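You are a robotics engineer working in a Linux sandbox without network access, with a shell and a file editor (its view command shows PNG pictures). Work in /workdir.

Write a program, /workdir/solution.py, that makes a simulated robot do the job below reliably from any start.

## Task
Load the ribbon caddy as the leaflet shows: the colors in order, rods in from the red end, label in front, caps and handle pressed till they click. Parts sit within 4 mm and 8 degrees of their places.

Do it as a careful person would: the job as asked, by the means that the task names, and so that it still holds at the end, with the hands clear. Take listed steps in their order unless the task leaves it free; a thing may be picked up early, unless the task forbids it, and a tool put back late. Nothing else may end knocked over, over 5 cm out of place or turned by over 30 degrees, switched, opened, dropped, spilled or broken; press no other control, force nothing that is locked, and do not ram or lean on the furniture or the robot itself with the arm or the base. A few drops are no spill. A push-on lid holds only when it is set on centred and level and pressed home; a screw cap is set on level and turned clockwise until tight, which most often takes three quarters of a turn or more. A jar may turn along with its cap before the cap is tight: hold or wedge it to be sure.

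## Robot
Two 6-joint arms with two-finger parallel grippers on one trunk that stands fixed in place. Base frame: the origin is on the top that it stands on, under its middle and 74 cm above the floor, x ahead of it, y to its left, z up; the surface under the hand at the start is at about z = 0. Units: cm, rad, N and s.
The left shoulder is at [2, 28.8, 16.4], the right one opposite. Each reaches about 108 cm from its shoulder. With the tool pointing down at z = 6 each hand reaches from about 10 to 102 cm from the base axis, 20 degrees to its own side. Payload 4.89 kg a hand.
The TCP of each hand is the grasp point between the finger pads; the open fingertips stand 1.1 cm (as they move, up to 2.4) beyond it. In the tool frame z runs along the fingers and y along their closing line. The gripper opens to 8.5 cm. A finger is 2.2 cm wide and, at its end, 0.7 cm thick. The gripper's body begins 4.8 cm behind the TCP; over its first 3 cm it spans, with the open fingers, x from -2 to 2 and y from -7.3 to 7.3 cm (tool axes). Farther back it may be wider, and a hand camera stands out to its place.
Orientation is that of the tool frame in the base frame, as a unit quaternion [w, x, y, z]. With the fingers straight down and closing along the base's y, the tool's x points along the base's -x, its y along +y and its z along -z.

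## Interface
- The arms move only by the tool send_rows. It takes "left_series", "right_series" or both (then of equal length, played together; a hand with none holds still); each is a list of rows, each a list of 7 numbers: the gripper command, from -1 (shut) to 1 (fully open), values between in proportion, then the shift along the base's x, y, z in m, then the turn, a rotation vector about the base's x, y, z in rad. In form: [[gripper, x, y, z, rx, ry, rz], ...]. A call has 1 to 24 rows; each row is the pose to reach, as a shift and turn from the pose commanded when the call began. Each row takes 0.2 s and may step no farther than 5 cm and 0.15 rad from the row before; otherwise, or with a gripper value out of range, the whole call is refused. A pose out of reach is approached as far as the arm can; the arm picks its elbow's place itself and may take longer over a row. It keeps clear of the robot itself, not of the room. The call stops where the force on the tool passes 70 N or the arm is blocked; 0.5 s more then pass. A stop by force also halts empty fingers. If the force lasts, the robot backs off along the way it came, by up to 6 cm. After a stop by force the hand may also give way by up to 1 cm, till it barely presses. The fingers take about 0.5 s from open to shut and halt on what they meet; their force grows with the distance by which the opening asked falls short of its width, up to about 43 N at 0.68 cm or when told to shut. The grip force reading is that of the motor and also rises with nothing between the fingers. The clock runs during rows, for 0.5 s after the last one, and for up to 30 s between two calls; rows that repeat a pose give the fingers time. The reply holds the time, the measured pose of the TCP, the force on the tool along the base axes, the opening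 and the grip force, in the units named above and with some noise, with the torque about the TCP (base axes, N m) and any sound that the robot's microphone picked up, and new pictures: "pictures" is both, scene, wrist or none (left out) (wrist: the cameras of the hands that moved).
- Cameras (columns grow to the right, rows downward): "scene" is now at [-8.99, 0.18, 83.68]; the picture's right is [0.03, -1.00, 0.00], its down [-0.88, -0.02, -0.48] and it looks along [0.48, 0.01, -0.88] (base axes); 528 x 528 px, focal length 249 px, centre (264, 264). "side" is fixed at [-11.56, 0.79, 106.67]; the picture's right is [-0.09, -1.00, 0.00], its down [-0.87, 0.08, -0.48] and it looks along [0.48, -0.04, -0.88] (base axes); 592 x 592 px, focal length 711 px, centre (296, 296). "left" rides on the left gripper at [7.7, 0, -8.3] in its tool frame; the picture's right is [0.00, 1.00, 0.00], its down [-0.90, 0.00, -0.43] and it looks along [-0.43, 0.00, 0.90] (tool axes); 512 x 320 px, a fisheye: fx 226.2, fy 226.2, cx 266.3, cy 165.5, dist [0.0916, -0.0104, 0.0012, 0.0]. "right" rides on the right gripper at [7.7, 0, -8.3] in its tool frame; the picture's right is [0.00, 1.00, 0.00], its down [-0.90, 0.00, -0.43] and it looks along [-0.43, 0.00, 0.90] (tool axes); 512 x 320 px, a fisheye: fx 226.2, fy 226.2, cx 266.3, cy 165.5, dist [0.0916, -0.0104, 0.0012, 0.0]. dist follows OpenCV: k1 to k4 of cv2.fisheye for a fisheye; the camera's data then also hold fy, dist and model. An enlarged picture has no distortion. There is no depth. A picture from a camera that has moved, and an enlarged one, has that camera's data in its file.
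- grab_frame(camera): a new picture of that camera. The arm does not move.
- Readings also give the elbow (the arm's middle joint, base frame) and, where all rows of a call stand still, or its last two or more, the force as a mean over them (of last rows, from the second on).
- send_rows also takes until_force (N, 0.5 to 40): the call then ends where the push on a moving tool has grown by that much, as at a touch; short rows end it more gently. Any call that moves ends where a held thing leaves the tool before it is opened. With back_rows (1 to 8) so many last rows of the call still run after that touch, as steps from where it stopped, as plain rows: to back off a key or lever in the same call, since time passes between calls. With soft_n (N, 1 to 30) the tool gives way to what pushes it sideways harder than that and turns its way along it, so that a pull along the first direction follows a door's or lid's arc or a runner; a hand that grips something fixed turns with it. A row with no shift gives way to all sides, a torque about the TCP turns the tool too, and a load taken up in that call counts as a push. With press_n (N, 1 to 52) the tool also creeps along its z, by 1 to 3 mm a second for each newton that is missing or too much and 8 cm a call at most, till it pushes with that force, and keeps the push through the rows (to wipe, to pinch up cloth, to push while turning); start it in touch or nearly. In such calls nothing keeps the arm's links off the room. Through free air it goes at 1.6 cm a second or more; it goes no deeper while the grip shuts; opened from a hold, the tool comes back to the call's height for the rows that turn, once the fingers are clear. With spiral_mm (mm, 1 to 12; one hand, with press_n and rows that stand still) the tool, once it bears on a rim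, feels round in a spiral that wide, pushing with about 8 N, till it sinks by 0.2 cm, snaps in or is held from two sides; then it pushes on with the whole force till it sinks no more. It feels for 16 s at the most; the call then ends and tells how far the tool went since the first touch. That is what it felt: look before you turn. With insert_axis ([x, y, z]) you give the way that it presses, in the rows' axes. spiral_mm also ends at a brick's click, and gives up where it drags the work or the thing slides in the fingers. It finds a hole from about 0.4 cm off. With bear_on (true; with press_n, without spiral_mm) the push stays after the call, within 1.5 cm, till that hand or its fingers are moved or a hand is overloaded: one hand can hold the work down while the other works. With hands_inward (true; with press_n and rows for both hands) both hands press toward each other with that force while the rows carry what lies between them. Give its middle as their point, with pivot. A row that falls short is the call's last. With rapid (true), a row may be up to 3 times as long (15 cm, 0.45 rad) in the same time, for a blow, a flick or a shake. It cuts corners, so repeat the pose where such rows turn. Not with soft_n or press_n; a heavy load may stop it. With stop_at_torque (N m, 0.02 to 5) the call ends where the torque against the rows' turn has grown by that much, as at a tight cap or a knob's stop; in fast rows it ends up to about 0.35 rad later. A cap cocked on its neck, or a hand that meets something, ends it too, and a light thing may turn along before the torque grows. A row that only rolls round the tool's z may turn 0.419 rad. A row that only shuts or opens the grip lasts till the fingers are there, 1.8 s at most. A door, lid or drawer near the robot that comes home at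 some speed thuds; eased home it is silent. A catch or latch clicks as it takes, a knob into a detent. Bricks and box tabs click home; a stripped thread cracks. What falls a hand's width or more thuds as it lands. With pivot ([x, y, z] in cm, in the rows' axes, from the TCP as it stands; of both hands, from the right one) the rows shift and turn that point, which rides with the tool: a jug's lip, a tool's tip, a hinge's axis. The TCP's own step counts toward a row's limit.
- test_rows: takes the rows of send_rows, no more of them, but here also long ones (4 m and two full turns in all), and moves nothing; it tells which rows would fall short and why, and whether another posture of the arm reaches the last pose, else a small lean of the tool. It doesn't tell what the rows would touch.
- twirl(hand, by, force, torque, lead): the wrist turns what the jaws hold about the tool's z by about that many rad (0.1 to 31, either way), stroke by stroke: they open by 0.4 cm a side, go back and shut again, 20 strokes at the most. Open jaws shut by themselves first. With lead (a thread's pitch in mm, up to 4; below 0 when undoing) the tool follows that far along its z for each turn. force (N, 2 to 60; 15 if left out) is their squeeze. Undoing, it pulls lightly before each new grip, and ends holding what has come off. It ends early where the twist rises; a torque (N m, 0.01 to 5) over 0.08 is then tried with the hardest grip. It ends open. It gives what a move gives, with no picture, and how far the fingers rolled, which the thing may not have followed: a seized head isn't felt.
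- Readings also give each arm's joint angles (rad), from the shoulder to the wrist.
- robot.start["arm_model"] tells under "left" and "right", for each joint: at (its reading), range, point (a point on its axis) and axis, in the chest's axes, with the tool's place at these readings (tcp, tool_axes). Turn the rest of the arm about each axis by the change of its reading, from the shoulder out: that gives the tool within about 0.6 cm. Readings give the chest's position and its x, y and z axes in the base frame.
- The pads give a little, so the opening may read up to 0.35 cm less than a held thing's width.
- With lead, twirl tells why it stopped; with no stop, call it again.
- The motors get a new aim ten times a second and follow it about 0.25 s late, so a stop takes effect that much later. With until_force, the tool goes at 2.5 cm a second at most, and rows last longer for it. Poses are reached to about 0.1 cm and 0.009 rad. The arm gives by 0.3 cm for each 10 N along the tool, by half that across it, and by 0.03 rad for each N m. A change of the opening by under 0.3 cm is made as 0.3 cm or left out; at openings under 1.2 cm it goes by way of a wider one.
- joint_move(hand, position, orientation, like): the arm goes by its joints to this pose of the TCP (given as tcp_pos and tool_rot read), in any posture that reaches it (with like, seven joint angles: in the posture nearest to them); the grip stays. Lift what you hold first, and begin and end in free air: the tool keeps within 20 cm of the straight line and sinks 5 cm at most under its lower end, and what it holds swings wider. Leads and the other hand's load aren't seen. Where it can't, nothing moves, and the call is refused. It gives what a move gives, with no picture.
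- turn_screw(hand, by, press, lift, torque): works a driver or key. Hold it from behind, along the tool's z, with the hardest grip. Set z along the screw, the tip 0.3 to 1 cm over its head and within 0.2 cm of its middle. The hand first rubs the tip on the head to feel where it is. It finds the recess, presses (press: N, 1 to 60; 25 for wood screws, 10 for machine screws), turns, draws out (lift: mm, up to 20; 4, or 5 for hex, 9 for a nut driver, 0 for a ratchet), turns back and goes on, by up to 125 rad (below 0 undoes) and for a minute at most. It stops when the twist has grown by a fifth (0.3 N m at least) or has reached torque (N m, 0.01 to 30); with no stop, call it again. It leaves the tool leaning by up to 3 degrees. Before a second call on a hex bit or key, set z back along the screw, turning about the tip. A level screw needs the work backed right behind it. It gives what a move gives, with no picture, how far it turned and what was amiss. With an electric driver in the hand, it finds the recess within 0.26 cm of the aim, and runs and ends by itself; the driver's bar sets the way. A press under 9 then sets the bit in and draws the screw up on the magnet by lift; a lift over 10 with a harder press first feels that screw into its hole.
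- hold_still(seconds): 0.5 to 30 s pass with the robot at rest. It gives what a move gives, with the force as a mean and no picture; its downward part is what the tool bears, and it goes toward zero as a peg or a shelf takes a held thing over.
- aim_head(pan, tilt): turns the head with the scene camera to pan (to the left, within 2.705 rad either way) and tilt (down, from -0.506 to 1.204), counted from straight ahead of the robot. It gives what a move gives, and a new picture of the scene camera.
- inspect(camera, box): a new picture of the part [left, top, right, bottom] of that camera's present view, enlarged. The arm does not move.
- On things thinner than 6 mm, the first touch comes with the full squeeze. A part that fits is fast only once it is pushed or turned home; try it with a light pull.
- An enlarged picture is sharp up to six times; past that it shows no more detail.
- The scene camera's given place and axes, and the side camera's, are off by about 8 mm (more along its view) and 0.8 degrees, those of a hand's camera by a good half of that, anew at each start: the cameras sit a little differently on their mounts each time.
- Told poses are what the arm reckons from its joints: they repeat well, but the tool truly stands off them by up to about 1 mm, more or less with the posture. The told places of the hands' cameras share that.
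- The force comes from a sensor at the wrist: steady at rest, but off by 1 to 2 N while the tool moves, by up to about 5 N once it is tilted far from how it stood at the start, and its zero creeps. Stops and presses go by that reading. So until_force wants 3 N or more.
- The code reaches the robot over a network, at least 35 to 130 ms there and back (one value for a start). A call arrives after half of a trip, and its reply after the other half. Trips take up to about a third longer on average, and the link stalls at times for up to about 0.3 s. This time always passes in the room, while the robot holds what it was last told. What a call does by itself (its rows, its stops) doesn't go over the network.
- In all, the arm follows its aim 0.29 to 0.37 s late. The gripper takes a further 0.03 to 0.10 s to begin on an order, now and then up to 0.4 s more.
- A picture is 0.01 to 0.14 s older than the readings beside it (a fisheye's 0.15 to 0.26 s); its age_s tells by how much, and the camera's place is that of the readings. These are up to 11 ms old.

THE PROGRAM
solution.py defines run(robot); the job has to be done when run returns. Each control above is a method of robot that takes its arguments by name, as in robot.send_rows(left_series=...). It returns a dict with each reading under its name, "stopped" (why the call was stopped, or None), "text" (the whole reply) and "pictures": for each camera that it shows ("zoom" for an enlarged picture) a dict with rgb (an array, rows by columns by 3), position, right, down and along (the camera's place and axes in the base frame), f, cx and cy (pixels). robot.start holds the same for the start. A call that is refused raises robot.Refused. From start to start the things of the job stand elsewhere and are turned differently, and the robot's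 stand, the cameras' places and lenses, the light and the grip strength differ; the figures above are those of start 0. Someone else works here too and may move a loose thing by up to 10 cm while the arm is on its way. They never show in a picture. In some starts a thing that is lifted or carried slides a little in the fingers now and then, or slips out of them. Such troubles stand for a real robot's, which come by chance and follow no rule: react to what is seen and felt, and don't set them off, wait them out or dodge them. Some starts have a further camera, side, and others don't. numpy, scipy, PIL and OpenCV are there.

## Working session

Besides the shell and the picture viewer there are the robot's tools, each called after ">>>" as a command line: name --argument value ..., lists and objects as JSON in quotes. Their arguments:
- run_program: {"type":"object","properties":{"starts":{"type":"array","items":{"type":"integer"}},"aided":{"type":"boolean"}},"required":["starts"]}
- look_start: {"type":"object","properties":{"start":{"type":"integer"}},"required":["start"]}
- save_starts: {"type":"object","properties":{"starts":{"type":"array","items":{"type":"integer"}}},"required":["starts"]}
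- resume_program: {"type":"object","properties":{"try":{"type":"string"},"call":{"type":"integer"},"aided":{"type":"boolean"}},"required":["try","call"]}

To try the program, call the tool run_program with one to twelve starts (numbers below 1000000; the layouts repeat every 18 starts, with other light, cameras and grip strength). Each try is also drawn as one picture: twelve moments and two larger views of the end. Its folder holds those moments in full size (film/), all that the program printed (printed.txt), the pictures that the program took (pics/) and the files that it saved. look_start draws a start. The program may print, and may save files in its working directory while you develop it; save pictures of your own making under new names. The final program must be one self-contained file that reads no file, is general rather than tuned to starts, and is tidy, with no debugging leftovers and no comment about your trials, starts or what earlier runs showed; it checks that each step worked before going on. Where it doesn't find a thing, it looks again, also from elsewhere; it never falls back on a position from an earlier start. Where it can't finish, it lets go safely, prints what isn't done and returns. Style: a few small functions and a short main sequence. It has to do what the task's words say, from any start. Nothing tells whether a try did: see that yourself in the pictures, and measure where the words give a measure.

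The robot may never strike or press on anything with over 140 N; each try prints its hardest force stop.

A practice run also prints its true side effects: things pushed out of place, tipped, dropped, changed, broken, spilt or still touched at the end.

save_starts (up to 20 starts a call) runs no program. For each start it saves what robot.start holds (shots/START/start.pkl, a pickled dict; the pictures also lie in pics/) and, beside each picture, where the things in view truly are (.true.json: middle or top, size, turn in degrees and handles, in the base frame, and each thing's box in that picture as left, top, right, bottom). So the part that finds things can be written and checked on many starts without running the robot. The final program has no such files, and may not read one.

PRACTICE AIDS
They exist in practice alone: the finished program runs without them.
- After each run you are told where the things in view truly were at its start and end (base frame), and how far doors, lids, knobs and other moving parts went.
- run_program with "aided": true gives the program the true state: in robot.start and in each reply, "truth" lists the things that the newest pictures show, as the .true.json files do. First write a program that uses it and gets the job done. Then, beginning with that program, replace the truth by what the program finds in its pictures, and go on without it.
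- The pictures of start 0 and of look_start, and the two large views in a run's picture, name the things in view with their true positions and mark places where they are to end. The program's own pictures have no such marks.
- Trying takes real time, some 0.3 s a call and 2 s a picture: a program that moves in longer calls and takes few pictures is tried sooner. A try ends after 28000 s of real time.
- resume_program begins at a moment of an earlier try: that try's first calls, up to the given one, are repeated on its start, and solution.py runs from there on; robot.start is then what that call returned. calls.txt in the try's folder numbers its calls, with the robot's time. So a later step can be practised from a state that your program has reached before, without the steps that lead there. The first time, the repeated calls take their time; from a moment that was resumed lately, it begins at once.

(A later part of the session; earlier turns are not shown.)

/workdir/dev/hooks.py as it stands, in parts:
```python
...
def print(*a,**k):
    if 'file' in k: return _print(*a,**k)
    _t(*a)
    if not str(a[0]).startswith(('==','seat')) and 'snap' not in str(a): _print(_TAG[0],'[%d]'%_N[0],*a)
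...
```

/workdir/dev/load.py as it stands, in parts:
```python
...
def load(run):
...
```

```bash
cd /workdir; cat src/g_taking.py src/h_reels.py
```

```text
# ---------------------------------------------------------------- finding and taking parts

Grip = namedtuple("Grip", "pose width opening")
STANDOFF = 7

# Places around the caddy that cover the mat, and those that cover the table beyond it.
NEAR_TILES = [(9, 18), (9, 35), (-11, 35), (-11, 18), (9, -18), (9, -35), (-11, -35), (-11, -18), (-12, 0), (10, 0)]
FAR_TILES = [(24, 32), (24, -32), (9, 50), (-8, 50), (9, -50), (-8, -50), (-26, 18), (-26, -18)]


def nearer_hand(bench, point):
    return bench.left if apply(inv(bench.caddy), point)[1] > 3 else bench.right


def note(bench, seen):
    """Enters one view's sightings: each is a known part seen again, a missing one or one that was moved."""
    loose = [part for part in bench.parts if not part.seated and not bench.holder(part)]
    for name, pose in seen:
        alike = [part for part in loose if part.name == name]
        if alike:
            part = min(alike, key=lambda part: 2 if part.pose is None else apart(part.pose, pose))
            part.pose, part.place = pose, apply(pose, part.kind.shape.middle)
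            loose.remove(part)


def survey(bench, point, kinds, hand=None):
    """Looks down at the table around a point and notes the parts of these kinds."""
    view = bench.regard(hand or nearer_hand(bench, point), point, 32, 34,
                        moved(CADDY.solids + bench.fixtures, bench.caddy))
    for kind in kinds:
        note(bench, sightings(view, kind, point, 12, 6))


def search(bench, part):
    """Looks for a part until it is found, beginning where it is likeliest."""
    tiles = [apply(bench.caddy, [x, y, 2]) for x, y in NEAR_TILES + FAR_TILES]
    if part.place is not None:
        tiles = [np.array([*part.place[:2], 2]), *sorted(tiles, key=lambda tile: norm(tile - part.place))]
    for tile in tiles:
        with contextlib.suppress(NoWay):
            survey(bench, tile, [part.kind])
        if part.pose is not None:
            return
    raise Trouble(f"the {part.name} is nowhere to be seen")


def examine(bench, hand, part):
    """Takes a close look at a part; tells whether it still lies where it was last seen."""
    middle = apply(part.pose, part.kind.shape.middle)
    view = hand.look(middle, part.kind.span, moved(CADDY.solids, bench.caddy))
    if part.kind is HANDLES:  # It is measured from farther off, where both its ends show.
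        seen = [(name_handle(view, part.pose), part.pose)]
    else:
        seen = sightings(view, part.kind, middle, 1.7, 1)
    part.pose, part.place = next((pose for name, pose in seen if name == part.name), None), middle
    return part.pose is not None


def approach(bench, hands, part, grips):
    """Brings one of these hands before a part, open, for the first of the grips that is free and in reach."""
    for hand, (least, most) in itertools.product(hands, ((0.8, 9), (0.4, 0.8), (0.1, 0.4), (-0.3, 0.1))):
        for grip in grips(hand, part.pose):
            before, hand.width = grip.pose @ shift(-STANDOFF * Z), grip.opening
            if least < min(bench.gaps(hand, steps([before, grip.pose], 2), part)) <= most:
                route = bench.route(hand, before, grip.pose, raised(grip.pose, 12), placed(grip.pose, hand.hub))
                if route:
                    hand.move(*route)
                    return hand, grip
    part.pose = None
    raise NoWay(f"there is no free way to grip the {part.name}")


def take(bench, part, grips, hand=None):
    """Finds a part, grips it in one of the given ways and lifts it; gives the hand that holds it."""
    if bench.holder(part):
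        return bench.holder(part)
    for _ in range(3):
        if part.pose is None:
            search(bench, part)
        nearer = nearer_hand(bench, part.pose[:3, 3])
        taker, _ = approach(bench, [hand] if hand else [nearer, bench.other(nearer)], part, grips)
        if examine(bench, taker, part):
            break
    else:
        raise Trouble(f"the {part.name} is not clear from close by")
    _, grip = approach(bench, [taker], part, grips)
    probe = fingertip(grip.width) - fingertip(grip.opening) + 0.1
    try:
        short = taker.push(grip.pose @ shift(probe * Z), 5)
        if short > 0.6:
            raise Trouble(f"the {taker.name} hand met something on its way to the {part.name}")
        taker.back_off(probe + np.clip(short, 0, 0.15))
        taker.grasp(part, part.pose, grip.width)
    except Trouble:
        part.pose = None
        taker.back_off(STANDOFF)
        raise
    taker.lift(5)
    return taker


def set_down(bench, hand, elsewhere=False):
    """Puts what a hand holds back where it lay, or elsewhere on the mat, in the attitude in which it lay."""
    origin = (hand.picked_at @ hand.grip)[:3, 3]
    spots = [apply(bench.caddy, [x, y * hand.side, 0]) for y in (24, 19, 28) for x in (9, 4, -2, -8)]
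    poses = [shift((spot - origin) * (1, 1, 0)) @ hand.picked_at for spot in [origin, *spots][elsewhere:]]
    starts = (shift(3 * Z) @ pose for pose in poses if bench.room(hand, pose) > 1.2 * elsewhere)
    hand.push(shift(-4 * Z) @ bench.travel(hand, *starts, onward=-3 * Z))
    hand.release(min(hand.held_width + 1.2, FULL_OPENING))
    hand.lift(6)


@contextlib.contextmanager
def or_put_back(bench, hand):
    """Where the enclosed steps go wrong, sets down what the hand holds, so that it is gripped anew."""
    try:
        yield
    except Trouble:
        if hand.fingers(0) > hand.held_width / 2:
            set_down(bench, hand)
        raise


def pass_on(bench, giver, grip):
    """Lets the other hand take a held part with this grip; gives that hand."""
    taker = bench.other(giver)
    taker.width = grip.opening
    bench.travel(taker, grip.pose @ shift(-5 * Z), onward=5 * grip.pose[:3, 2])
    try:
        if taker.push(grip.pose, 6) > 0.4:
            raise Trouble(f"the {taker.name} hand met something on its way to the {giver.load.name}")
        taker.grasp(giver.load, giver.pose @ giver.grip, grip.width)
    except Trouble:
        taker.back_off(5)
        raise
    giver.load = None
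    giver.fingers(giver.held_width + 1.8)
    giver.back_off(7)
    return taker


def check_load(hand, roll=0.03):
    """Looks at what a hand holds and corrects where it sits between the fingers."""
    shape, guess = hand.load.kind.bare, hand.pose @ hand.grip
    view = hand.look(guess[:3, 3], hand.load.kind.span * 0.7)
    plane = pointing(view.pose[:3, 3] - guess[:3, 3], hand.pose[:3, 0], guess[:3, 3])
    pivot = placed(hand.pose, guess[:3, 3])
    poses = [shift(depth * plane[:3, 2]) @ pivot @ turn(Y, degrees) @ inv(pivot) @ guess
             for depth in (-0.8, -0.4, 0, 0.4, 0.8) for degrees in range(-24, 25, 6)]
    starts = [guess, scan(shape, view, poses, 1.5, 0.05, plane=plane)[0].pose]
    slid = best(fit(shape, [view], start, [0.4, 0.1, 0.4, roll, 0.1, 0.03], axes=hand.pose) for start in starts)
    stayed = best(fit(shape, [view], shift(nudge * hand.pose[:3, 1]) @ guess, [0.1, 0.1, 0.1, roll, 0.02, 0.02],
                      (4, 3, 2), hand.pose) for nudge in (0, -0.1, 0.1))
    seen = slid if slid.quality > stayed.quality + 0.1 else stayed
    if seen.quality < 0.3:
        raise Trouble(f"the {hand.load.name} is not clear in the {hand.name} hand")
    hand.grip = inv(hand.pose) @ seen.pose


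def around(pitch, rings):
    """Offsets in a plane that cover it evenly, the smallest first."""
    marks = range(-rings, rings + 1)
    spots = [pitch * np.array([a + b / 2, b * 0.866, 0]) for a in marks for b in marks if abs(a + b) <= rings]
    return sorted(spots, key=lambda spot: (round(norm(spot), 2), math.atan2(spot[1], spot[0])))


def feel_in(hand, goals, way, slack, force, retreat):
    """Pushes toward each goal in turn, until the hand gets within slack of one. Way is in the tool's axes."""
    for goal in goals:
        left = way @ (inv(hand.pose) @ goal)[:3, 3]
        hand.move(hand.pose @ shift(-retreat * way), goal @ shift(-(left + retreat) * way))
        if hand.push(goal @ shift(slack * way), force) < 2 * slack:
            return
    raise Trouble(f"the {hand.load.name} does not go in")


def press(bench, ways, limit):
    """Presses with each hand of ways along its way, up to a click or this force, and eases off again."""
    def step(distance):
        series = [hand.series([shift(distance * way) @ hand.pose] * 2) for hand, way in ways.items()]
        bench.call("send_rows", **dict(pair for one in series for pair in one.items()))
        return np.mean([-way @ hand.reading("wrist_force") for hand, way in ways.items()])

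    clicks, rest = bench.clicks, step(0)
    for _ in range(18):
        force = step(0.12) - rest
        if bench.clicks > clicks or force > limit:
            break
    step(-0.025 * force)


def check_seat(hand, part, shape, seat, confirm=None):
    """Looks whether a part that was let go sits in its place. One that doesn't counts as lost."""
    for _ in range(3):
        view = hand.look(seat[:3, 3], part.kind.span, moved(CADDY.solids, hand.caddy))
        for nudge in around(0.2, 2):
            pose, quality = fit(shape, [view], shift(nudge) @ seat, [0.15, 0.15, 0.15, 0.04, 0.04, 0.001], (4, 3, 2))
            if apart(pose, seat) < 0.8 and (confirm(view, pose) if confirm else quality > 0.45):
                part.pose, part.seated = seat, True
                return
        hand.back_off(3)
    part.pose, part.place = None, seat[:3, 3]
    raise Trouble(f"the {part.name} is not seen in its place")


# ---------------------------------------------------------------- reels

def rim_grips(hand, pose):
    """The ways to take a lying reel by its rim, the handiest first."""
    way_in = -pose[:3, 2] * np.sign(pose[2, 2])
    choices = [(yaw, lean) for yaw in range(-135, 136, 15) for lean in (0, 15, 30, 45)]
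    for yaw, lean in sorted(choices, key=lambda choice: abs(choice[0] - 75) + 12 * choice[1]):
        site = pointing(way_in, attitude(-yaw * hand.side, 0)[:3, 0], pose[:3, 3])
        yield Grip(pinch(site, lean, 5, 0.6), 5, 6.6)


def hand_over(bench, giver):
    """Passes a reel that is held by its rim to the other hand, which takes it by its faces."""
    def site():
        return pointing(giver.grip[:3, 2] * np.sign(giver.grip[2, 2]), X, giver.grip[:3, 3])

    lean = math.degrees(rotvec(site())[1])
    meetings = [bench.caddy @ shift([x, y * giver.side, z + lean / 7]) @ attitude(-90 * giver.side, 45 - lean / 2)
                for y in (22, 17) for x in (2, 6) for z in (12, 15, 18)]
    poses = [meeting @ inv(site()) for meeting in meetings]
    try:
        bench.travel(giver, *poses, margin=2, onward=-7 * poses[0][:3, 2])
    except NoWay:
        set_down(bench, giver, elsewhere=True)
        raise
    check_load(giver)
    meeting = giver.pose @ site()
    faces = pointing(meeting[:3, 0], -giver.side * meeting[:3, 1], meeting[:3, 3])
    return pass_on(bench, giver, Grip(pinch(faces, 0, 1.8, -1.0), 1.8, 3.6))


def seat_reel(bench, reel):
    index = bench.reels.index(reel)
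    seat = shift([ROW_X if index < 5 else -ROW_X, (index % 5 - 2) * POCKET_PITCH, ROD_Z])
    hand = take(bench, reel, rim_grips)
    if hand.held_width > 3:
        hand = hand_over(bench, hand)

    def goal(aside=0):
        return hand.caddy @ shift(aside * Y) @ seat @ DOWN @ shift(-hand.grip[:3, 3] * (1, 0, 1))

    bench.travel(hand, shift(6 * Z) @ goal())
    if caddy_moved(hand):
        relocate(bench, hand)
        bench.travel(hand, shift(6 * Z) @ goal())
    check_load(hand)
    hand.move(shift(6 * Z) @ goal(), shift(2.5 * Z) @ goal())
    try:
        feel_in(hand, [shift(0.25 * Z) @ goal(aside) for aside in (0, 0.15, -0.15, 0.3, -0.3, 0)], Z, 0.65, 4, 0.4)
        hand.release(2.5)
    finally:
        hand.lift(6)
    check_seat(hand, reel, REEL, hand.caddy @ seat @ ALONG_ROW)
```

```bash
cd /workdir; cat src/i_rods.py src/j_caps.py src/k_top.py src/z_main.py; cat dev/hooks.py; cat build.sh
```

```text
# ---------------------------------------------------------------- rods

def head_grips(hand, pose):
    """The ways to take a lying rod by its head, so that the camera looks along it."""
    for roll in (0, -10, 10, -20, 20, -26, 26):
        site = pointing(-Z, -pose[:3, 2], apply(pose, -1.05 * Z)) @ turn(X, roll)
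        yield Grip(pinch(site, 25 - abs(roll) / 7, 2, 1.25 - abs(roll) / 60), 2, 2.9)


def on_row(caddy, row, y):
    """Poses on a row's axis with their z along it, rolled more and more away from the robot."""
    origin = caddy @ shift([ROW_X * (1 - 2 * row), y, ROD_Z])
    return [origin @ ALONG_ROW @ turn(Z, roll) for roll in (0, 12, 24, 36)]


def brace(bench, hand, row, y, opening):
    """Sets the fingers' ends against one end of the caddy, to take a push that comes from the other end."""
    touch = inv(ALONG_ROW) @ attitude(-90 * hand.side, 45) @ shift([1.1, 0, -fingertip(opening)])
    hand.width, inward = opening, -2.5 * hand.side * hand.caddy[:3, 1]
    starts = [spot @ touch for spot in on_row(hand.caddy, row, (y + 2.5) * hand.side)]
    hand.push(shift(inward) @ bench.travel(hand, *starts, onward=1.4 * inward), 3)


def sight_rod(hand):
    """Looks along the held rod and corrects where it sits in the hand; gives the caddy's pose in the same view."""
    rod = hand.pose @ hand.grip
    view = hand.look(apply(rod, 6 * Z), 12)
    caddy = fit(CADDY, [view], hand.caddy, [0.2, 0.001, 0.2, 0.0001, 0.0001, 0.0001]).pose
    head = locate(ROD_HEAD, view, rod, 1, depth=0.2)
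    view.blockers = []
    tip = locate(ROD_END, view, head.pose @ shift(ROD_TIP * Z), 3)
    if min(head.quality, tip.quality) < 0.4:
        raise Trouble("the rod is not clear in the hand")
    seen = pointing((tip.pose - head.pose)[:3, 3], -hand.pose[:3, 1], head.pose[:3, 3])
    hand.grip = inv(hand.pose) @ seen
    return caddy


def sight_tip(hand, hole):
    """Looks in through the white wall's hole; gives how far off its axis the rod's even end face stands."""
    view = hand.look(hole[:3, 3], 3)
    hole = locate(HOLE, view, hole, 1).pose
    spots = np.insert(np.stack(np.meshgrid(*[np.arange(-0.45, 0.46, 0.015)] * 2), -1), 2, 0, axis=2)
    pixels = view.pixels(apply(hole @ shift(-1.5 * Z), spots)).astype(np.float32)
    patch = cv2.remap(view.smooth, pixels[..., 0], pixels[..., 1], cv2.INTER_LINEAR)
    mean, square = (cv2.blur(patch ** power, (9, 9)) for power in (1, 2))
    evenness = is_wood(mean ** 2 / view.white) * (norm(spots, axis=2) < 0.42) / ((square - mean ** 2).sum(2) + 3) ** 2
    return hole[:3, :3] @ np.average(spots.reshape(-1, 3), 0, evenness.ravel() + 1e-12)


def thread(hand, watcher, seat, far_hole):
    """Passes the held rod through the red wall, the reels and the white wall, steering by the other camera."""
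    to_tool, way, pivot = inv(hand.grip), hand.grip[:3, 2], seat @ shift((HEAD_HALF + 0.5) * Z)

    def steered(rod, aside):
        """The rod's pose, turned about the red hole so that its tip moves aside."""
        return pivot @ twist([0, 0, 0, *np.cross(Z, aside) / 18]) @ inv(pivot) @ rod

    feel_in(hand, [seat @ shift(aside - 20 * Z) @ to_tool for aside in around(0.25, 2)], way, 0.4, 4, 0.7)
    feel_in(hand, [steered(seat, aside) @ shift(-3 * Z) @ to_tool for aside in around(0.4, 1)], way, 0.3, 6, 0.7)
    for look in range(20):
        offset = sight_tip(watcher, far_hole) @ seat[:3, :3]
        if norm(offset) > 0.12 and look % 4 < 3:
            hand.move(steered(hand.pose @ hand.grip, -offset) @ to_tool)
            continue
        before = hand.pose
        if hand.push(before @ shift(2.9 * way), 6) < 0.7:
            return
        hand.move(before)
    raise Trouble("the rod does not go through the white wall")


def seat_rod(bench, rod):
    hand, helper, row = bench.right, bench.left, sum(other.seated for other in bench.rods)
    relocate(bench, hand)
    take(bench, rod, head_grips, hand)
    hand.grip = pointing(hand.grip[:3, 2], -Y, hand.grip[:3, 3])
    starts = [spot @ inv(hand.grip) for spot in on_row(shift(-1.2 * Z) @ hand.caddy, row, ROD_HOME - 23)]
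    bench.travel(hand, *starts, onward=23 * hand.caddy[:3, 1])
    brace(bench, helper, row, WALL_OUT + 0.05, 3)
    with or_put_back(bench, hand):
        caddy = sight_rod(hand)
        seat = pointing(caddy[:3, 1], (hand.pose @ hand.grip)[:3, 0], on_row(caddy, row, ROD_HOME)[0][:3, 3])
        try:
            thread(hand, helper, seat, on_row(helper.caddy, row, WALL_OUT)[0])
        except Trouble:
            hand.move(seat @ shift(-23 * Z) @ inv(hand.grip), stride=1)
            raise
        finally:
            helper.back_off(5)
    hand.release(2.9)
    hand.back_off(5)
    check_seat(hand, rod, ROD_HEAD, seat)




# ---------------------------------------------------------------- caps

def cap_grips(hand, pose):
    """The ways to take a standing cap aslant, so that a quarter turn of the hand lays it level."""
    for yaw in sorted(range(-135, 136, 15), key=lambda yaw: abs(yaw - 30)):
        site = placed(attitude(-yaw * hand.side, 0), pose[:3, 3])
        yield Grip(pinch(site, -50, 2, 0.5), 2, 3.2)


def sight_cap(hand):
    """Looks at the held cap end on and corrects how high it sits between the fingers."""
    cap = hand.pose @ hand.grip
    view = hand.look(cap[:3, 3], 7)
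    seen = best(fit(CAP, [view], cap @ shift(offset * Y), [0.03, 0.1, 0.05, 0.01, 0.001, 0.001], (4, 3, 2))
                for offset in np.arange(-0.72, 0.73, 0.06))
    if seen.quality < 0.33:
        raise Trouble("the cap is not clear in the hand")
    hand.grip = inv(hand.pose) @ seen.pose


def slip_on(bench, hand, row):
    """Puts the held cap on a rod's end; gives the pose of that end."""
    hand.grip = pointing(hand.grip[:3, 2], Y, hand.grip[:3, 3])
    stubs = on_row(shift(-0.07 * Z) @ hand.caddy, row, ROD_HOME + ROD_TIP)
    aloft = shift([0, -2.7, 2.5]) @ inv(hand.grip)
    stub = bench.travel(hand, *(stub @ aloft for stub in stubs), onward=(0, -2, -2.7)) @ inv(aloft)
    stub = locate(ROD_STUB, hand.look(stub[:3, 3], 4), stub, 0.25).pose
    hand.move(stub @ shift(2 * Z) @ inv(hand.grip))
    with or_put_back(bench, hand):
        try:
            sight_cap(hand)
            goals = [stub @ shift(aside) @ inv(hand.grip) for aside in around(0.2, 2)]
            feel_in(hand, goals[:13], -hand.grip[:3, 2], 0.2, 4, 0.6)
        except Trouble:
            hand.move(stub @ shift(2.5 * Z) @ inv(hand.grip))
            raise
    return stub


def seat_cap(bench, cap):
    hand, helper, row = bench.left, bench.right, sum(other.seated for other in bench.caps)
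    relocate(bench, hand)
    take(bench, cap, cap_grips, hand)
    brace(bench, helper, row, WALL_OUT + 1.65, 0)
    try:
        clicks, stub = bench.clicks, slip_on(bench, hand, row)
        ways = {hand: -stub[:3, 2], helper: stub[:3, 2]}
        press(bench, ways, 26)
        hand.release(3)
        hand.back_off(4)
        check_seat(hand, cap, CAP, stub)
        if bench.clicks == clicks:
            brace(bench, hand, row, WALL_OUT + 1.9, 0)
            press(bench, ways, 40)
            hand.back_off(4)
    finally:
        helper.back_off(4)
    if bench.clicks == clicks:
        print("Not done: a cap is on, but it did not click.")


# ---------------------------------------------------------------- handle and label

def crosswise(hand, pose):
    """The sites on a part that lies along its y from which the hand reaches down and closes across it."""
    ends = sorted((pose[:3, 1], -pose[:3, 1]), key=lambda end: -end[1] * hand.side)
    return [pointing(-Z, end, pose[:3, 3]) for end in ends]


def handle_grips(hand, pose):
    """The ways to take the handle, the fingertips above the mat: by its middle or, in a tight spot, near an end."""
    middle_rolls = (0, 10, -10) if pose[2, 3] > MAT_TOP + 0.3 else (0,)
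    for offset, opening, rolls in ((0, 2.6, middle_rolls), (6.5, 2.1, (0, 3, -3))):
        for roll, site in itertools.product(rolls, crosswise(hand, pose)):
            depth = pose[2, 3] - MAT_TOP - 0.1 - abs(roll) / 35
            yield Grip(pinch(site @ shift(-offset * X) @ turn(X, roll), 0, 1.6, depth), 1.6, opening)


def label_grips(hand, pose):
    for lean in (0, 15, -15):
        for site in crosswise(hand, pose @ shift(1.7 * Z)):
            yield Grip(pinch(site, lean, 0.2, 1), 0.2, 2)


def turn_over(bench, giver):
    """Passes a handle that is held on its side to the other hand, which is then ready to lay it down upright."""
    rolled = turn(X, -45 * giver.side) @ DOWN
    bench.travel(giver, *(bench.caddy @ shift([x, 0, z]) @ rolled for x in (4, 8) for z in (18, 22)), margin=2)
    site = placed(turn(X, 90 * giver.side) @ giver.pose, apply(giver.pose, [5.5, 0, giver.grip[2, 3]]))
    taker = pass_on(bench, giver, Grip(pinch(site, 0, 1.6, 0.45), 1.6, 3.2))
    taker.picked_at = shift((MAT_TOP + 0.7) * Z) @ attitude(-90 * taker.side, 0) @ shift(-taker.grip[:3, 3])
    return taker


def take_handle(bench, handle):
    """Takes the handle from straight above. Where it can't be had so, it first goes to a free spot."""
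    for _ in range(3):
        handle.pose = None
        hand = take(bench, handle, handle_grips)
        if hand.fingers(0) < 1.5:
            hand = turn_over(bench, hand)
        elif angle(hand.picked_at[:3, 2], -Z) < 3 and abs(hand.grip[0, 3]) < 1:
            hand.grip = pointing(-Z, Y, hand.grip[:3, 3])
            return hand
        set_down(bench, hand, elsewhere=True)
    raise Trouble("the handle does not lie right")


def bring_over(bench, hand, spot):
    """Brings the held part above its opening at a spot of the caddy; gives its seat."""
    bench.park(bench.other(hand))
    seat = hand.caddy @ shift(spot) @ turn(Z, 0 if (hand.pose @ hand.grip)[1, 1] > 0 else 180)
    bench.travel(hand, seat @ shift(4 * Z) @ inv(hand.grip))
    check_load(hand, 0.003)
    return seat


def seat_handle(bench, handle):
    bench.park(bench.left)
    relocate(bench, bench.right)
    hand, clicks = take_handle(bench, handle), bench.clicks
    with or_put_back(bench, hand):
        seat = bring_over(bench, hand, [0, 0, NOTCH_FLOOR + 0.7])
        goals = [seat @ shift(aside + 0.6 * Z) @ inv(hand.grip) for aside in around(0.2, 2)]
        feel_in(hand, goals, -hand.grip[:3, 2], 0.25, 7, 0.9)
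    press(bench, {hand: -Z}, 35)
    hand.release(3)
    hand.lift(5)
    check_seat(hand, handle, HANDLE, seat)
    if bench.clicks == clicks:
        hand.fingers(0)
        hand.push(shift(-12 * Z) @ hand.pose, 3)
        press(bench, {hand: -Z}, 50)
        hand.lift(5)
    if bench.clicks == clicks:
        print("Not done: the handle is in, but it did not click.")


def seat_label(bench, label):
    bench.park(bench.left)
    relocate(bench, bench.right)
    hand = take(bench, label, label_grips, bench.right)
    seat = bring_over(bench, hand, [SLOT_X, 0, 2.9])
    hand.move(*(seat @ shift(height * Z) @ inv(hand.grip) for height in (4, 1.5)))
    bench.call("send_rows", **hand.series([hand.pose] * 3), press_n=6, spiral_mm=4, insert_axis=[0, 0, -1])
    if (inv(seat) @ hand.pose @ hand.grip)[2, 3] > 0.5:
        hand.lift(3)
        raise Trouble("the label does not go in")
    hand.release(1.3)
    hand.lift(5)
    check_seat(hand, label, LABEL, seat, shows_card)




# ---------------------------------------------------------------- the job

def take_stock(bench):
    """Finds the caddy, sets up both hands' cameras on it and looks the mat over."""
    find_caddy(bench)
    for hand in bench.hands:
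        bench.park(hand)
    for hand in bench.hands:
        calibrate(bench, hand)
        for x, y in NEAR_TILES:
            tile = apply(bench.caddy, [x, y, 2])
            if nearer_hand(bench, tile) is hand:
                survey(bench, tile, [REELS, CAPS, LABELS] if y else [RODS, HANDLES])
        bench.park(hand)


def recover(bench):
    """After a mishap: notes what has left the fingers, takes the hands clear and finds the caddy again."""
    for hand in bench.hands:
        if hand.load and hand.fingers(0) < hand.held_width / 2:
            hand.load.place, hand.load = (hand.pose @ hand.grip)[:3, 3], None
            hand.fingers(3)
    if bench.right.caddy is not None:
        for hand in bench.hands:
            with contextlib.suppress(Trouble):
                bench.park(hand)
        with contextlib.suppress(Trouble):
            relocate(bench, bench.right)
            bench.park(bench.right)


def persist(bench, step, *arguments):
    """Does a step, and begins it anew where it goes wrong."""
    for _ in range(4):
        try:
            return step(bench, *arguments)
        except Trouble as trouble:
            print(f"Trying again: {trouble}.")
            recover(bench)
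    raise Trouble("a step failed four times")


def withdraw(bench):
    """Sets down on the table whatever is still held, and takes the hands clear."""
    for hand in bench.hands:
        with contextlib.suppress(Trouble):
            if hand.load:
                set_down(bench, hand)
            bench.park(hand)


def run(robot):
    bench = Bench(robot)
    try:
        persist(bench, take_stock)
        for reel in bench.reels:
            persist(bench, seat_reel, reel)
        for rod in sorted(bench.rods, key=lambda rod: 0 if rod.place is None else -rod.place[0]):
            persist(bench, seat_rod, rod)
        for cap in bench.caps:
            persist(bench, seat_cap, cap)
        persist(bench, seat_handle, bench.handle)
        persist(bench, seat_label, bench.label)
    except Trouble as trouble:
        print(f"Stopped: {trouble}. Not done: {', '.join(part.name for part in bench.parts if not part.seated)}.")
    if bench.caddy is not None:
        withdraw(bench)

# ================= development hooks
import pickle as _pickle, inspect as _inspect, traceback as _tb
_TR=[]; _LOG=[]; _TAG=['']; _N=[0]; _B=[None]
np.set_printoptions(precision=2,suppress=True,linewidth=200)
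_look=Camera.look
def _truth(b):
    T=b.readings.get('truth'); return T['things'] if isinstance(T,dict) else T
def _look2(self,point,span,blockers=()):
    v=_look(self,point,span,blockers); b=self.bench
    _LOG.append(dict(tag=_inspect.stack()[1].function,step=_TAG[0],call=_N[0],cam=self.name,rgb=v.rgb,pose=v.pose,focal=v.focal,centre=v.centre,blockers=[tuple(x) for x in v.blockers],point=np.array(point),
        truth=_truth(b),tools={h.name:h.pose for h in b.hands},grips={h.name:h.grip for h in b.hands},openings={h.name:h.reading('opening') for h in b.hands},caddy=getattr(self,'caddy',None),time=b.readings['time_s'],corr=self.correction,white=self.white))
    return v
Camera.look=_look2
_call=Bench.call
def _call2(self,control,**k):
    _N[0]+=1; _B[0]=self
    r=_call(self,control,**k)
    if control=='test_rows' and 'fall short' in r['text']:
        h=self.left if 'left_series' in k else self.right
        _TR.append(dict(call=_N[0],hand=h.name,q=h.reading('joint angles'),pose=h.pose,rows=list(k.values())[0],text=r['text'],other=self.other(h).reading('joint angles')))
    snd=[(a,r[a]) for a in r if 'sound' in a or 'heard' in a]
    if snd: print('  [%d] sound'%_N[0],snd)
    if r.get('stopped') and 'as much as' not in r['stopped']: print('  [%d] stopped'%_N[0],r['stopped'])
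    return r
Bench.call=_call2
def _state(b):
    return dict(caddy=b.caddy,fixtures=[tuple(x) for x in b.fixtures],parts=[(p.pose,p.place,p.seated) for p in b.parts],call=_N[0],
        hands=[dict(correction=h.correction,white=h.white,caddy=h.caddy,width=h.width,grip=h.grip,held_width=h.held_width,picked_at=h.picked_at,mount=h.mount,load=b.parts.index(h.load) if h.load else None) for h in b.hands])
_STATES={}
def _mark(b,name):
    _TAG[0]=name; _STATES[name]=_state(b); print('== %s call %d t %.0f'%(name,_N[0],b.readings['time_s']))
def _save(b,robot):
    st={k:v for k,v in b.robot.start.items()}
    _pickle.dump(dict(views=_LOG,tests=_TR,caddy=b.caddy,states=_STATES,start=st,truth=_truth(b)),open('log.pkl','wb'))
def _wrap(name,after):
    f=globals()[name]
    def g(*a,**k):
        r=f(*a,**k); after(r,*a,**k); return r
    globals()[name]=g
_OUT=open('trace.txt','w')
def _t(*a): print('[%d]'%_N[0],*a,file=_OUT,flush=True)
_cl=check_load
def check_load(hand,*a,**k):
    g=hand.grip; r=_cl(hand,*a,**k); _t('load',hand.name,'moved',(hand.grip-g)[:3,3],np.degrees(rotvec(hand.grip@inv(g))),'at',hand.grip[:3,3]); return r
_sc=sight_cap
def sight_cap(hand):
    g=hand.grip; _sc(hand); _t('load cap moved',(hand.grip-g)[:3,3])
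_fing=Hand.fingers
def _fing2(self,w):
    r=_fing(self,w)
    if w==0: _t('shut',self.name,r,self.reading('finger_force'))
    return r
Hand.fingers=_fing2
_push=Hand.push
def _push2(self,goal,*a,**k):
    r=_push(self,goal,*a,**k); _t('push',self.name,_inspect.stack()[1].function,'left %.2f'%r,'F',np.array(self.reading('wrist_force'))); return r
Hand.push=_push2
_wrap('refit_caddy',lambda r,v,g:_t('caddy %.2f'%r.quality,(r.pose-g)[:3,3],'%.2f'%np.degrees(rotvec(r.pose@inv(g))[2])))
_fit=fit
def fit(*a,**k):
    r=_fit(*a,**k)
    if _inspect.stack()[1].function=='check_seat': _t('seat %.2f %.2f'%(r.quality,apart(r.pose,a[2])))
    return r
_wrap('sight_tip',lambda r,*a:_t('tip',r))
_wrap('locate',lambda r,s,v,g,*a,**k:_t('locate',[n for n,x in globals().items() if x is s][0],'%.2f'%r.quality,(r.pose-g)[:3,3]))
_wrap('take_stock',lambda r,b:_t('missing',[p.name for p in b.parts if p.pose is None]))
_print=print
def print(*a,**k):
    if 'file' in k: return _print(*a,**k)
    _t(*a)
    if not str(a[0]).startswith(('==','seat')) and 'snap' not in str(a): _print(_TAG[0],'[%d]'%_N[0],*a)
_persist=persist
def persist(b,step,*a):
    _mark(b,(a[0].name+(str(b.parts.index(a[0])%2) if a[0].name in('rod','cap') else '')) if a else 'stock'); return _persist(b,step,*a)
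_run=run
def run(robot):
    try: _run(robot)
    finally: _mark(_B[0],'end'); _save(_B[0],robot); _print('clicks',_B[0].clicks)

_RESUME=None
def _bench(robot,run,name):
    """restore the state of an earlier run"""
    L=_pickle.load(open('/workdir/runs/%s/log.pkl'%run,'rb')); now=dict(robot.start)
    class R:
        start=L['start']
        def __getattr__(s,a): return getattr(robot,a)
    b=Bench(R()); b.readings.update(now); S=L['states'][name]
    b.caddy=S['caddy']; b.fixtures=[Solid(*x) for x in S['fixtures']]
    for p,(a,c,d) in zip(b.parts,S['parts']): p.pose,p.place,p.seated=a,c,d
    for h,s in zip(b.hands,S['hands']):
        for k,v in s.items(): setattr(h,k,v if k!='load' or v is None else b.parts[v])
    _N[0]=S['call']; return b
#!/bin/bash
cd /workdir; cat src/*.py > solution.py
if [ -n "$1" ]; then cat dev/hooks.py "$@" >> solution.py; fi
python3 -c "import ast;ast.parse(open('solution.py').read())"
```

```bash
cd /workdir; cat dev/fake.py dev/dry.py dev/load.py; cat tmp/sub.py tmp/v.py tmp/hist.py; python3 -c "
import pickle,numpy as np
L=pickle.load(open('runs/038_start54/log.pkl','rb'))
m=L['start']['arm_model']['left']
for k in m: print(k,np.round(m[k],2).tolist() if not isinstance(m[k],str) else m[k])
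"
```

```text
# kinematic stand-in for planner tests
class Fake:
    def __init__(s,k):
        s.start=pickle.load(open(f'/workdir/shots/{k}/start.pkl','rb')); s.r={a:b for a,b in s.start.items()}; s.r['stopped']=None
        ch=frame(np.transpose(s.r['chest axes']),s.r['chest position']); s.arms={h:Arm(s.r['arm_model'][h],ch) for h in('left','right')}; s.n=0
    def test_rows(s,**k): s.n+=1; return {'text':'every row is in reach'}
    def send_rows(s,**k):
        if 'spiral_mm' in k: k={h:[[r[0],0,0,-.015,0,0,0] for r in k[h]] for h in k if 'series' in h}
        for h in ('left','right'):
            if h+'_series' not in k: continue
            A=s.arms[h]; q=np.array(s.r[h+'_joint angles']); P=frame(Rotation.from_quat(np.roll(s.r[h+'_tool_rot'],-1)).as_matrix(),s.r[h+'_tcp_pos'])
            for row in k[h+'_series']:
                pose=placed(twist([0,0,0,*row[4:]])@P,P[:3,3]+100*np.array(row[1:4]))
                for _ in range(4):
                    tool,pt,ax=A.stance(q); miss=np.r_[(pose-tool)[:3,3]/30,rotvec(pose@inv(tool))]
                    q=np.clip(q+np.linalg.lstsq(np.hstack([np.cross(ax,tool[:3,3]-pt)/30,ax]).T,miss,rcond=1e-3)[0],*A.limits)
            s.r[h+'_joint angles']=list(q); s.r[h+'_tcp_pos']=list(pose[:3,3]); s.r[h+'_tool_rot']=list(np.roll(Rotation.from_matrix(pose[:3,:3]).as_quat(),1)); s.r[h+'_opening']=(row[0]+1)*4.26
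            s.r[h+'_elbow']=pt[3]
        return dict(s.r)
from tr import truth
def fake_bench(k):
    b=Bench(Fake(k)); T=truth(k)
    rod=max((t for t in T if 'headed' in t['name']),key=lambda t:t['centre'][0])['centre']
    b.caddy=shift([rod[0]+10.8,rod[1]+.25,0]); b.fixtures=WALLS+moved(LEAFLET.solids,shift([14.55,0,.5])@turn(Y,30))
    for h in b.hands: h.caddy=b.caddy
    return b,T

def restore(b,S):
    b.caddy=S['caddy']; b.fixtures=[Solid(*x) for x in S['fixtures']]
    for p,(a,c,d) in zip(b.parts,S['parts']): p.pose,p.place,p.seated=a,c,d
    for h,s in zip(b.hands,S['hands']):
        for k,v in s.items(): setattr(h,k,v if k!='load' or v is None else b.parts[v])
# dry run of the whole job on the kinematic stand-in; vision is replaced by the model
exec(open('/workdir/dev/load.py').read()); exec(open('/workdir/dev/fake.py').read())
import time
Fake.Refused=KeyError
def reelpose(t,c):
    P=shift(t['centre'])
    if t['tilt']>3:
        l=np.subtract(t['centre'],c[:3,3]); d=np.array([np.sign(l[0])*(l[0]<-15 or l[0]>10.5),np.sign(l[1])*(abs(l[1])>29),0.]); d=unit(d+[0,1e-3*l[1],0]); P=P@turn(np.cross(Z,d),t['tilt'])
    return P
def setup(k):
    b,T=fake_bench(k)
    for r in b.reels:
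        t=[t for t in T if t['name'].startswith(r.name.split()[0]+' satin')]
        if t: r.pose=reelpose(t[0],b.caddy)
    for p,t in zip(b.rods,[t for t in T if 'headed' in t['name']]): p.pose=shift(t['centre'])@ALONG_ROW@shift(-10.4*Z)
    for p,t in zip(b.caps,[t for t in T if 'cap' in t['name'].split()]): p.pose=shift(t['centre'])
    for t in T:
        if 'label' in t['name']: b.label.pose=shift(t['centre'])
        if 'handle' in t['name']: b.handle.pose=shift(t['centre'])@(turn(Z,t['yaw']+90) if t['tilt']<45 else turn(Z,-3)@turn(Y,90))
    for p in b.parts:
        if p.pose is not None: p.place=apply(p.pose,p.kind.shape.middle)
    b.hpose=b.handle.pose
    for h in b.hands: b.park(h)
    return b,T
examine=lambda *a:True
check_load=lambda *a,**k:None
sight_cap=lambda *a:None
caddy_moved=lambda h:False
def check_seat(hand,part,shape,seat,*a): part.pose,part.seated=seat,True
Camera.look=lambda *a,**k:None
def relocate(b,h): b.regard(h,apply(b.caddy,4*Z),28,30,[])
locate=lambda shape,view,guess,*a,**k:Fit(guess,1)
sight_rod=lambda h:h.caddy
sight_tip=lambda *a:0*Z
def press(b,*a): b.clicks+=1
def search(b,p):
    if p.name=='handle': p.pose=b.hpose; return
    raise Trouble('lost '+p.name)
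_rel=Hand.release
def rel(s,o):
    p=s.load; _rel(s,o)
    if p.name=='handle': s.bench.hpose=p.pose
Hand.release=rel
_grasp=Hand.grasp
def grasp(s,part,pose,width):
    s.tmp=1.4 if part.name=='handle' and abs((inv(s.pose)@pose)[1,0])<.7 else width; s.hold=True; _grasp(s,part,pose,width); s.hold=False
Hand.grasp=grasp
_f=Hand.fingers
Hand.fingers=lambda s,w:_f(s,s.tmp if w==0 and (s.load or getattr(s,'hold',0)) else w)
_sd=set_down
def set_down(b,h,**k):
    print('   set down',h.load.name); h.push=lambda g,*a:h.move(shift(-3*Z)@h.pose); _sd(b,h,**k); del h.push
def job(b):
    if os.environ.get('LATE'):
        for i,r in enumerate(b.reels): r.pose,r.seated=b.caddy@shift([ROW_X if i<5 else -ROW_X,(i%5-2)*3.3,ROD_Z])@ALONG_ROW,True
    todo=[(seat_reel,r) for r in b.reels]+[(seat_rod,r) for r in sorted(b.rods,key=lambda r:-r.place[0])]+[(seat_cap,c) for c in b.caps]+[(seat_handle,b.handle),(seat_label,b.label)]
    for step,p in todo:
        if p.seated: continue
        if p.pose is None: print('   missing',p.name); p.seated=True; continue
        at=p.pose[:2,3].round(1); t0=time.time()
        for n in range(2):
            try: step(b,p); break
            except Trouble as e:
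                import traceback; print('  ',p.name,at,'FAIL',e,[f.name for f in traceback.extract_tb(e.__traceback__)][1:])
        else:
            p.pose=None; p.seated=True
            for h in b.hands:
                h.load=None; h.lift(10)
        if time.time()-t0>8: print('  ',p.name,at,'%.0fs'%(time.time()-t0))
if __name__=='__main__':
  for k in map(int,sys.argv[1:]):
    b,T=setup(k); t0=time.time(); print('layout',k,b.caddy[:2,3]); job(b)
import sys,pickle,glob,os
sys.path.insert(0,'/workdir/dev'); sys.path.insert(0,'/workdir/tmp')
exec(''.join(open(f).read() for f in sorted(glob.glob('/workdir/src/*.py'))))
from viz import overlay, mont
np.set_printoptions(precision=3,suppress=True,linewidth=200)
def load(run):
    L=pickle.load(open(f'/workdir/runs/{run}/log.pkl','rb'))
    for d in L['views']:
        d['view']=View(d['rgb'],d['pose'],d['focal'],d['centre'],[Solid(*b) for b in d['blockers']])
    W={}
    for d in L['views']:
        if 'white' in d: d['view'].white=d['white']
        elif d['cam']!='scene' and d['tag']!='calibrate' and 'black reel' in L['states']:
            h=d['cam']
            if h not in W:
                S=L['states']['black reel']; corr=S['hands'][h=='right']['correction']
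                wall = apply(S['caddy'] @ shift([0, WALL_OUT - 0.5, WALL_TOP]), np.linspace(-6.5 * X, 6.5 * X))
                W[h]=np.nanmedian([e['view'].colour(apply(e['pose']@inv(e['pose']@corr),wall)) for e in L['views'] if e['tag']=='calibrate' and e['cam']==h],axis=0)
            d['view'].white=W[h]
    return L
def recal(L):
    for h in('left','right'):
        V=[d['view'] for d in L['views'] if d['tag'] in('calibrate','cal') and d['cam']==h]
        if not V: continue
        c,s=solve_mount(V,L['caddy'])
        for d in L['views']:
            if d['cam']==h and d['tag'] not in('calibrate','cal'): d['view'].pose=d['view'].pose@inv(d['corr'])@c
def true_of(d,key):
    return [t for t in (d['truth'] or []) if key in t['name']]
def sub(p,old,new):
    p='/workdir/'+p; s=open(p).read(); assert s.count(old)==1,(p,old,s.count(old)); open(p,'w').write(s.replace(old,new))
def between(p,a,b,new):
    p='/workdir/'+p; s=open(p).read(); i=s.index(a); j=s.index(b,i) if b else len(s); open(p,'w').write(s[:i]+new+s[j:])
exec(open('/workdir/dev/load.py').read())
L=load(sys.argv[1]); V=L['views']; idx=eval(sys.argv[2]) if len(sys.argv)>2 else range(len(V))
ims=[]
for i in idx:
    im=cv2.resize(np.ascontiguousarray(V[i]['rgb'][:,:,::-1]),(480,480),interpolation=cv2.INTER_AREA); cv2.putText(im,'%d %s %s'%(i,V[i]['tag'],V[i]['cam']),(4,16),0,.5,(0,255,0),1); ims.append(im)
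while len(ims)%3: ims.append(ims[0]*0)
cv2.imwrite('tmp/a.png',np.vstack([np.hstack(ims[k:k+3]) for k in range(0,len(ims),3)]))
print(len(V),V[0]['rgb'].shape)
# how the true poses changed from view to view
exec(open('/workdir/dev/load.py').read())
L=load(sys.argv[1]); lo,hi=(int(sys.argv[2]),int(sys.argv[3])) if len(sys.argv)>2 else (0,9999)
last={}
for i,d in enumerate(L['views']):
    out=[]; seen={}
    for t in d['truth'] or []:
        n=t['name'].replace(' satin reel','').replace('red headed ','').replace('white rod ','').replace('caddy ',''); seen[n]=seen.get(n,0)+1; n+=str(seen[n]) if n in('rod','cap') else ''
        now=(t['centre'],t['tilt'],t['yaw'])
        if n in last and (norm(np.subtract(now[0],last[n][0]))>0.25 or abs(now[1]-last[n][1])>3): out.append('%s %s t%d y%d'%(n,now[0],now[1],now[2]))
        if n not in last or norm(np.subtract(now[0],last[n][0]))>0.25 or abs(now[1]-last[n][1])>3: last[n]=now
    if lo<=d['call']<=hi: print(i,d['call'],d['tag'],d['cam'][0],d['tools'][d['cam']][:3,3].round(1) if d['cam']!='scene' else '',*out[:4])
at [0.26, 0.1, 0.0, 1.57, 1.68, 1.57, 0.26]
range [[-2.97, 2.97], [-1.66, 1.95], [0.0, 0.0], [0.03, 2.86], [-1.15, 4.76], [-2.97, 2.97], [-3.05, 3.05]]
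point [[6.0, 42.0, 0.0], [2.44, 28.67, 0.0], [2.44, 28.67, 0.0], [10.01, 40.2, 42.28], [47.67, 30.14, 38.19], [44.39, 17.87, 38.19], [54.06, 15.27, 28.2]]
axis [[0.0, 0.0, -1.0], [0.26, 0.97, 0.0], [0.0, 0.0, 0.0], [0.26, 0.97, 0.0], [-0.26, -0.97, 0.0], [0.97, -0.26, 0.0], [-0.0, 0.0, 1.0]]Traceback (most recent call last):
  File "<string>", line 5, in <module>
    for k in m: print(k,np.round(m[k],2).tolist() if not isinstance(m[k],str) else m[k])
                        ~~~~~~~~^^^^^^^^
    return _wrapfunc(a, 'round', decimals=decimals, out=out)
    return _wrapit(obj, method, *args, **kwds)
    result = getattr(arr, method)(*args, **kwds)
numpy._core._exceptions._UFuncOutputCastingError: Cannot cast ufunc 'multiply' output from dtype('float64') to dtype('bool') with casting rule 'same_kind'
```

```bash
cd /workdir; python3 tmp/hist.py 038_start54 560 800 | cut -c1-170 | head -90; grep -v push runs/038_start54/trace.txt | sed -n '/== handle/,$p' | cut -c1-150 | head -40
```

```text
105 564 check_seat l [26.7 12.4  8.6] cap2 [25.8, 8.1, 4.5] t90 y0
106 570 regard r [30.9 -2.7 23. ]
107 573 regard r [40.1 -2.8 24.8]
108 576 examine r [41.3 -2.7 10.5]
109 594 regard r [30.8 -2.6 22.9] handle [38.4, -2.7, 1.5] t180 y-85
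110 601 regard r [30.9 -2.7 22.9]
111 604 regard r [39.8 -9.3 24.8]
112 607 regard r [40.  -2.7 24.9]
113 610 regard r [ 39.  -20.7  24.8]
114 613 regard r [25.7 -2.8 23.4]
115 616 regard r [ 19.  -20.7  24.8]
116 619 regard l [38.8 15.3 25.1]
117 622 regard r [ 39.  -37.8  24.8]
118 625 regard r [ 54.  -34.6  24.9]
119 628 regard l [26.8 15.3 23.8]
120 631 regard r [ 26.8 -37.8  23.3]
121 635 regard r [  4.  -20.8  25. ]
122 638 regard l [53.8 29.3 25.2]
123 641 regard l [38.8 32.2 25.2]
124 645 regard r [ 39.  -52.8  24.9]
125 648 regard l [11.7 15.3 23.7]
126 651 regard l [26.8 32.2 23.7]
127 654 regard r [ 29.8 -52.7  23.3]
128 657 regard l [38.8 47.2 25.2]
129 660 regard l [29.7 47.3 23.7]
130 667 regard r [30.9 -2.7 23. ]
131 674 regard r [30.8 -2.7 22.9]
132 677 regard r [39.8 -9.3 24.8]
133 680 regard r [39.9 -2.7 24.8]
134 683 regard r [ 39.  -20.6  24.8]
135 686 regard r [25.8 -2.7 23.4]
136 689 regard r [ 19.  -20.7  24.8]
137 692 regard l [38.9 15.2 25.3]
138 695 regard r [ 39.  -37.7  24.9]
139 698 regard r [ 54.  -34.6  24.8]
140 701 regard l [26.8 15.4 23.7]
141 704 regard r [ 26.8 -37.7  23.3]
142 708 regard r [  3.9 -20.7  24.9]
143 711 regard l [53.9 29.3 25.2]
144 714 regard l [38.8 32.2 25.2]
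145 718 regard r [ 39.  -52.7  24.8]
146 721 regard l [11.7 15.4 23.8]
147 724 regard l [26.7 32.2 23.7]
148 727 regard r [ 29.8 -52.7  23.3]
149 730 regard l [38.9 47.3 25.2]
150 733 regard l [29.8 47.2 23.8]
151 740 regard r [30.9 -2.7 23. ]
152 747 regard r [30.9 -2.7 23. ]
153 750 regard r [39.8 -9.3 24.8]
154 753 regard r [40.  -2.6 24.8]
155 756 examine r [40.  -2.6 10.5]
156 771 regard r [ 38.9 -26.6  24.8] handle [38.6, -26.7, 1.5] t180 y-85
157 774 examine r [ 38.6 -26.7  10.3]
158 786 check_load r [29.4 -2.7 16.8] handle [29.5, -2.7, 14.9] t180 y-90
[565] == handle call 565 t 912
[570] caddy 0.77 [ 0.   -0.02 -0.  ] 0.05
[581] shut right 1.59 35.1
[583] shut right 1.59 34.3
[585]   [585] stopped stopped in row 5 (right hand): the held thing left the tool; the commanded pose is now the measured one
[585] Trying again: the right hand was stopped: stopped in row 5 (right hand): the held thing left the tool; the commanded pose is now the measured on
[586] shut right 0.0 28.2
[594] caddy 0.78 [-0.    0.02 -0.  ] -0.01
[601] caddy 0.78 [-0.   -0.03  0.  ] -0.00
[660] Trying again: the handle is nowhere to be seen.
[667] caddy 0.78 [ 0.    0.03 -0.  ] -0.00
[674] caddy 0.77 [-0.01 -0.   -0.  ] 0.00
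[733] Trying again: the handle is nowhere to be seen.
[740] caddy 0.77 [ 0.03  0.02 -0.  ] 0.00
[747] caddy 0.78 [-0.04 -0.    0.  ] 0.01
[761] shut right 1.63 34.8
[763] shut right 1.63 34.3
[779] shut right 1.59 35.1
[781] shut right 1.59 34.4
[786] load right moved [ 0.07 -0.    0.16] [-0.08  2.13  0.16] at [ 0.08 -0.    2.2 ]
[811] seat 0.61 0.17
[812] shut right 0.0 28.0
[834] Not done: the handle is in, but it did not click.
[834] == label call 834 t 1382
[839] caddy 0.69 [ 0.17  0.13 -0.  ] 0.18
[847] shut right 0.18 28.5
[853] load right moved [0.   0.   0.01] [-0.   -1.49  0.44] at [-0.01  0.    3.14]
[858] seat 0.36 0.15
[862] == end call 862 t 1440
```

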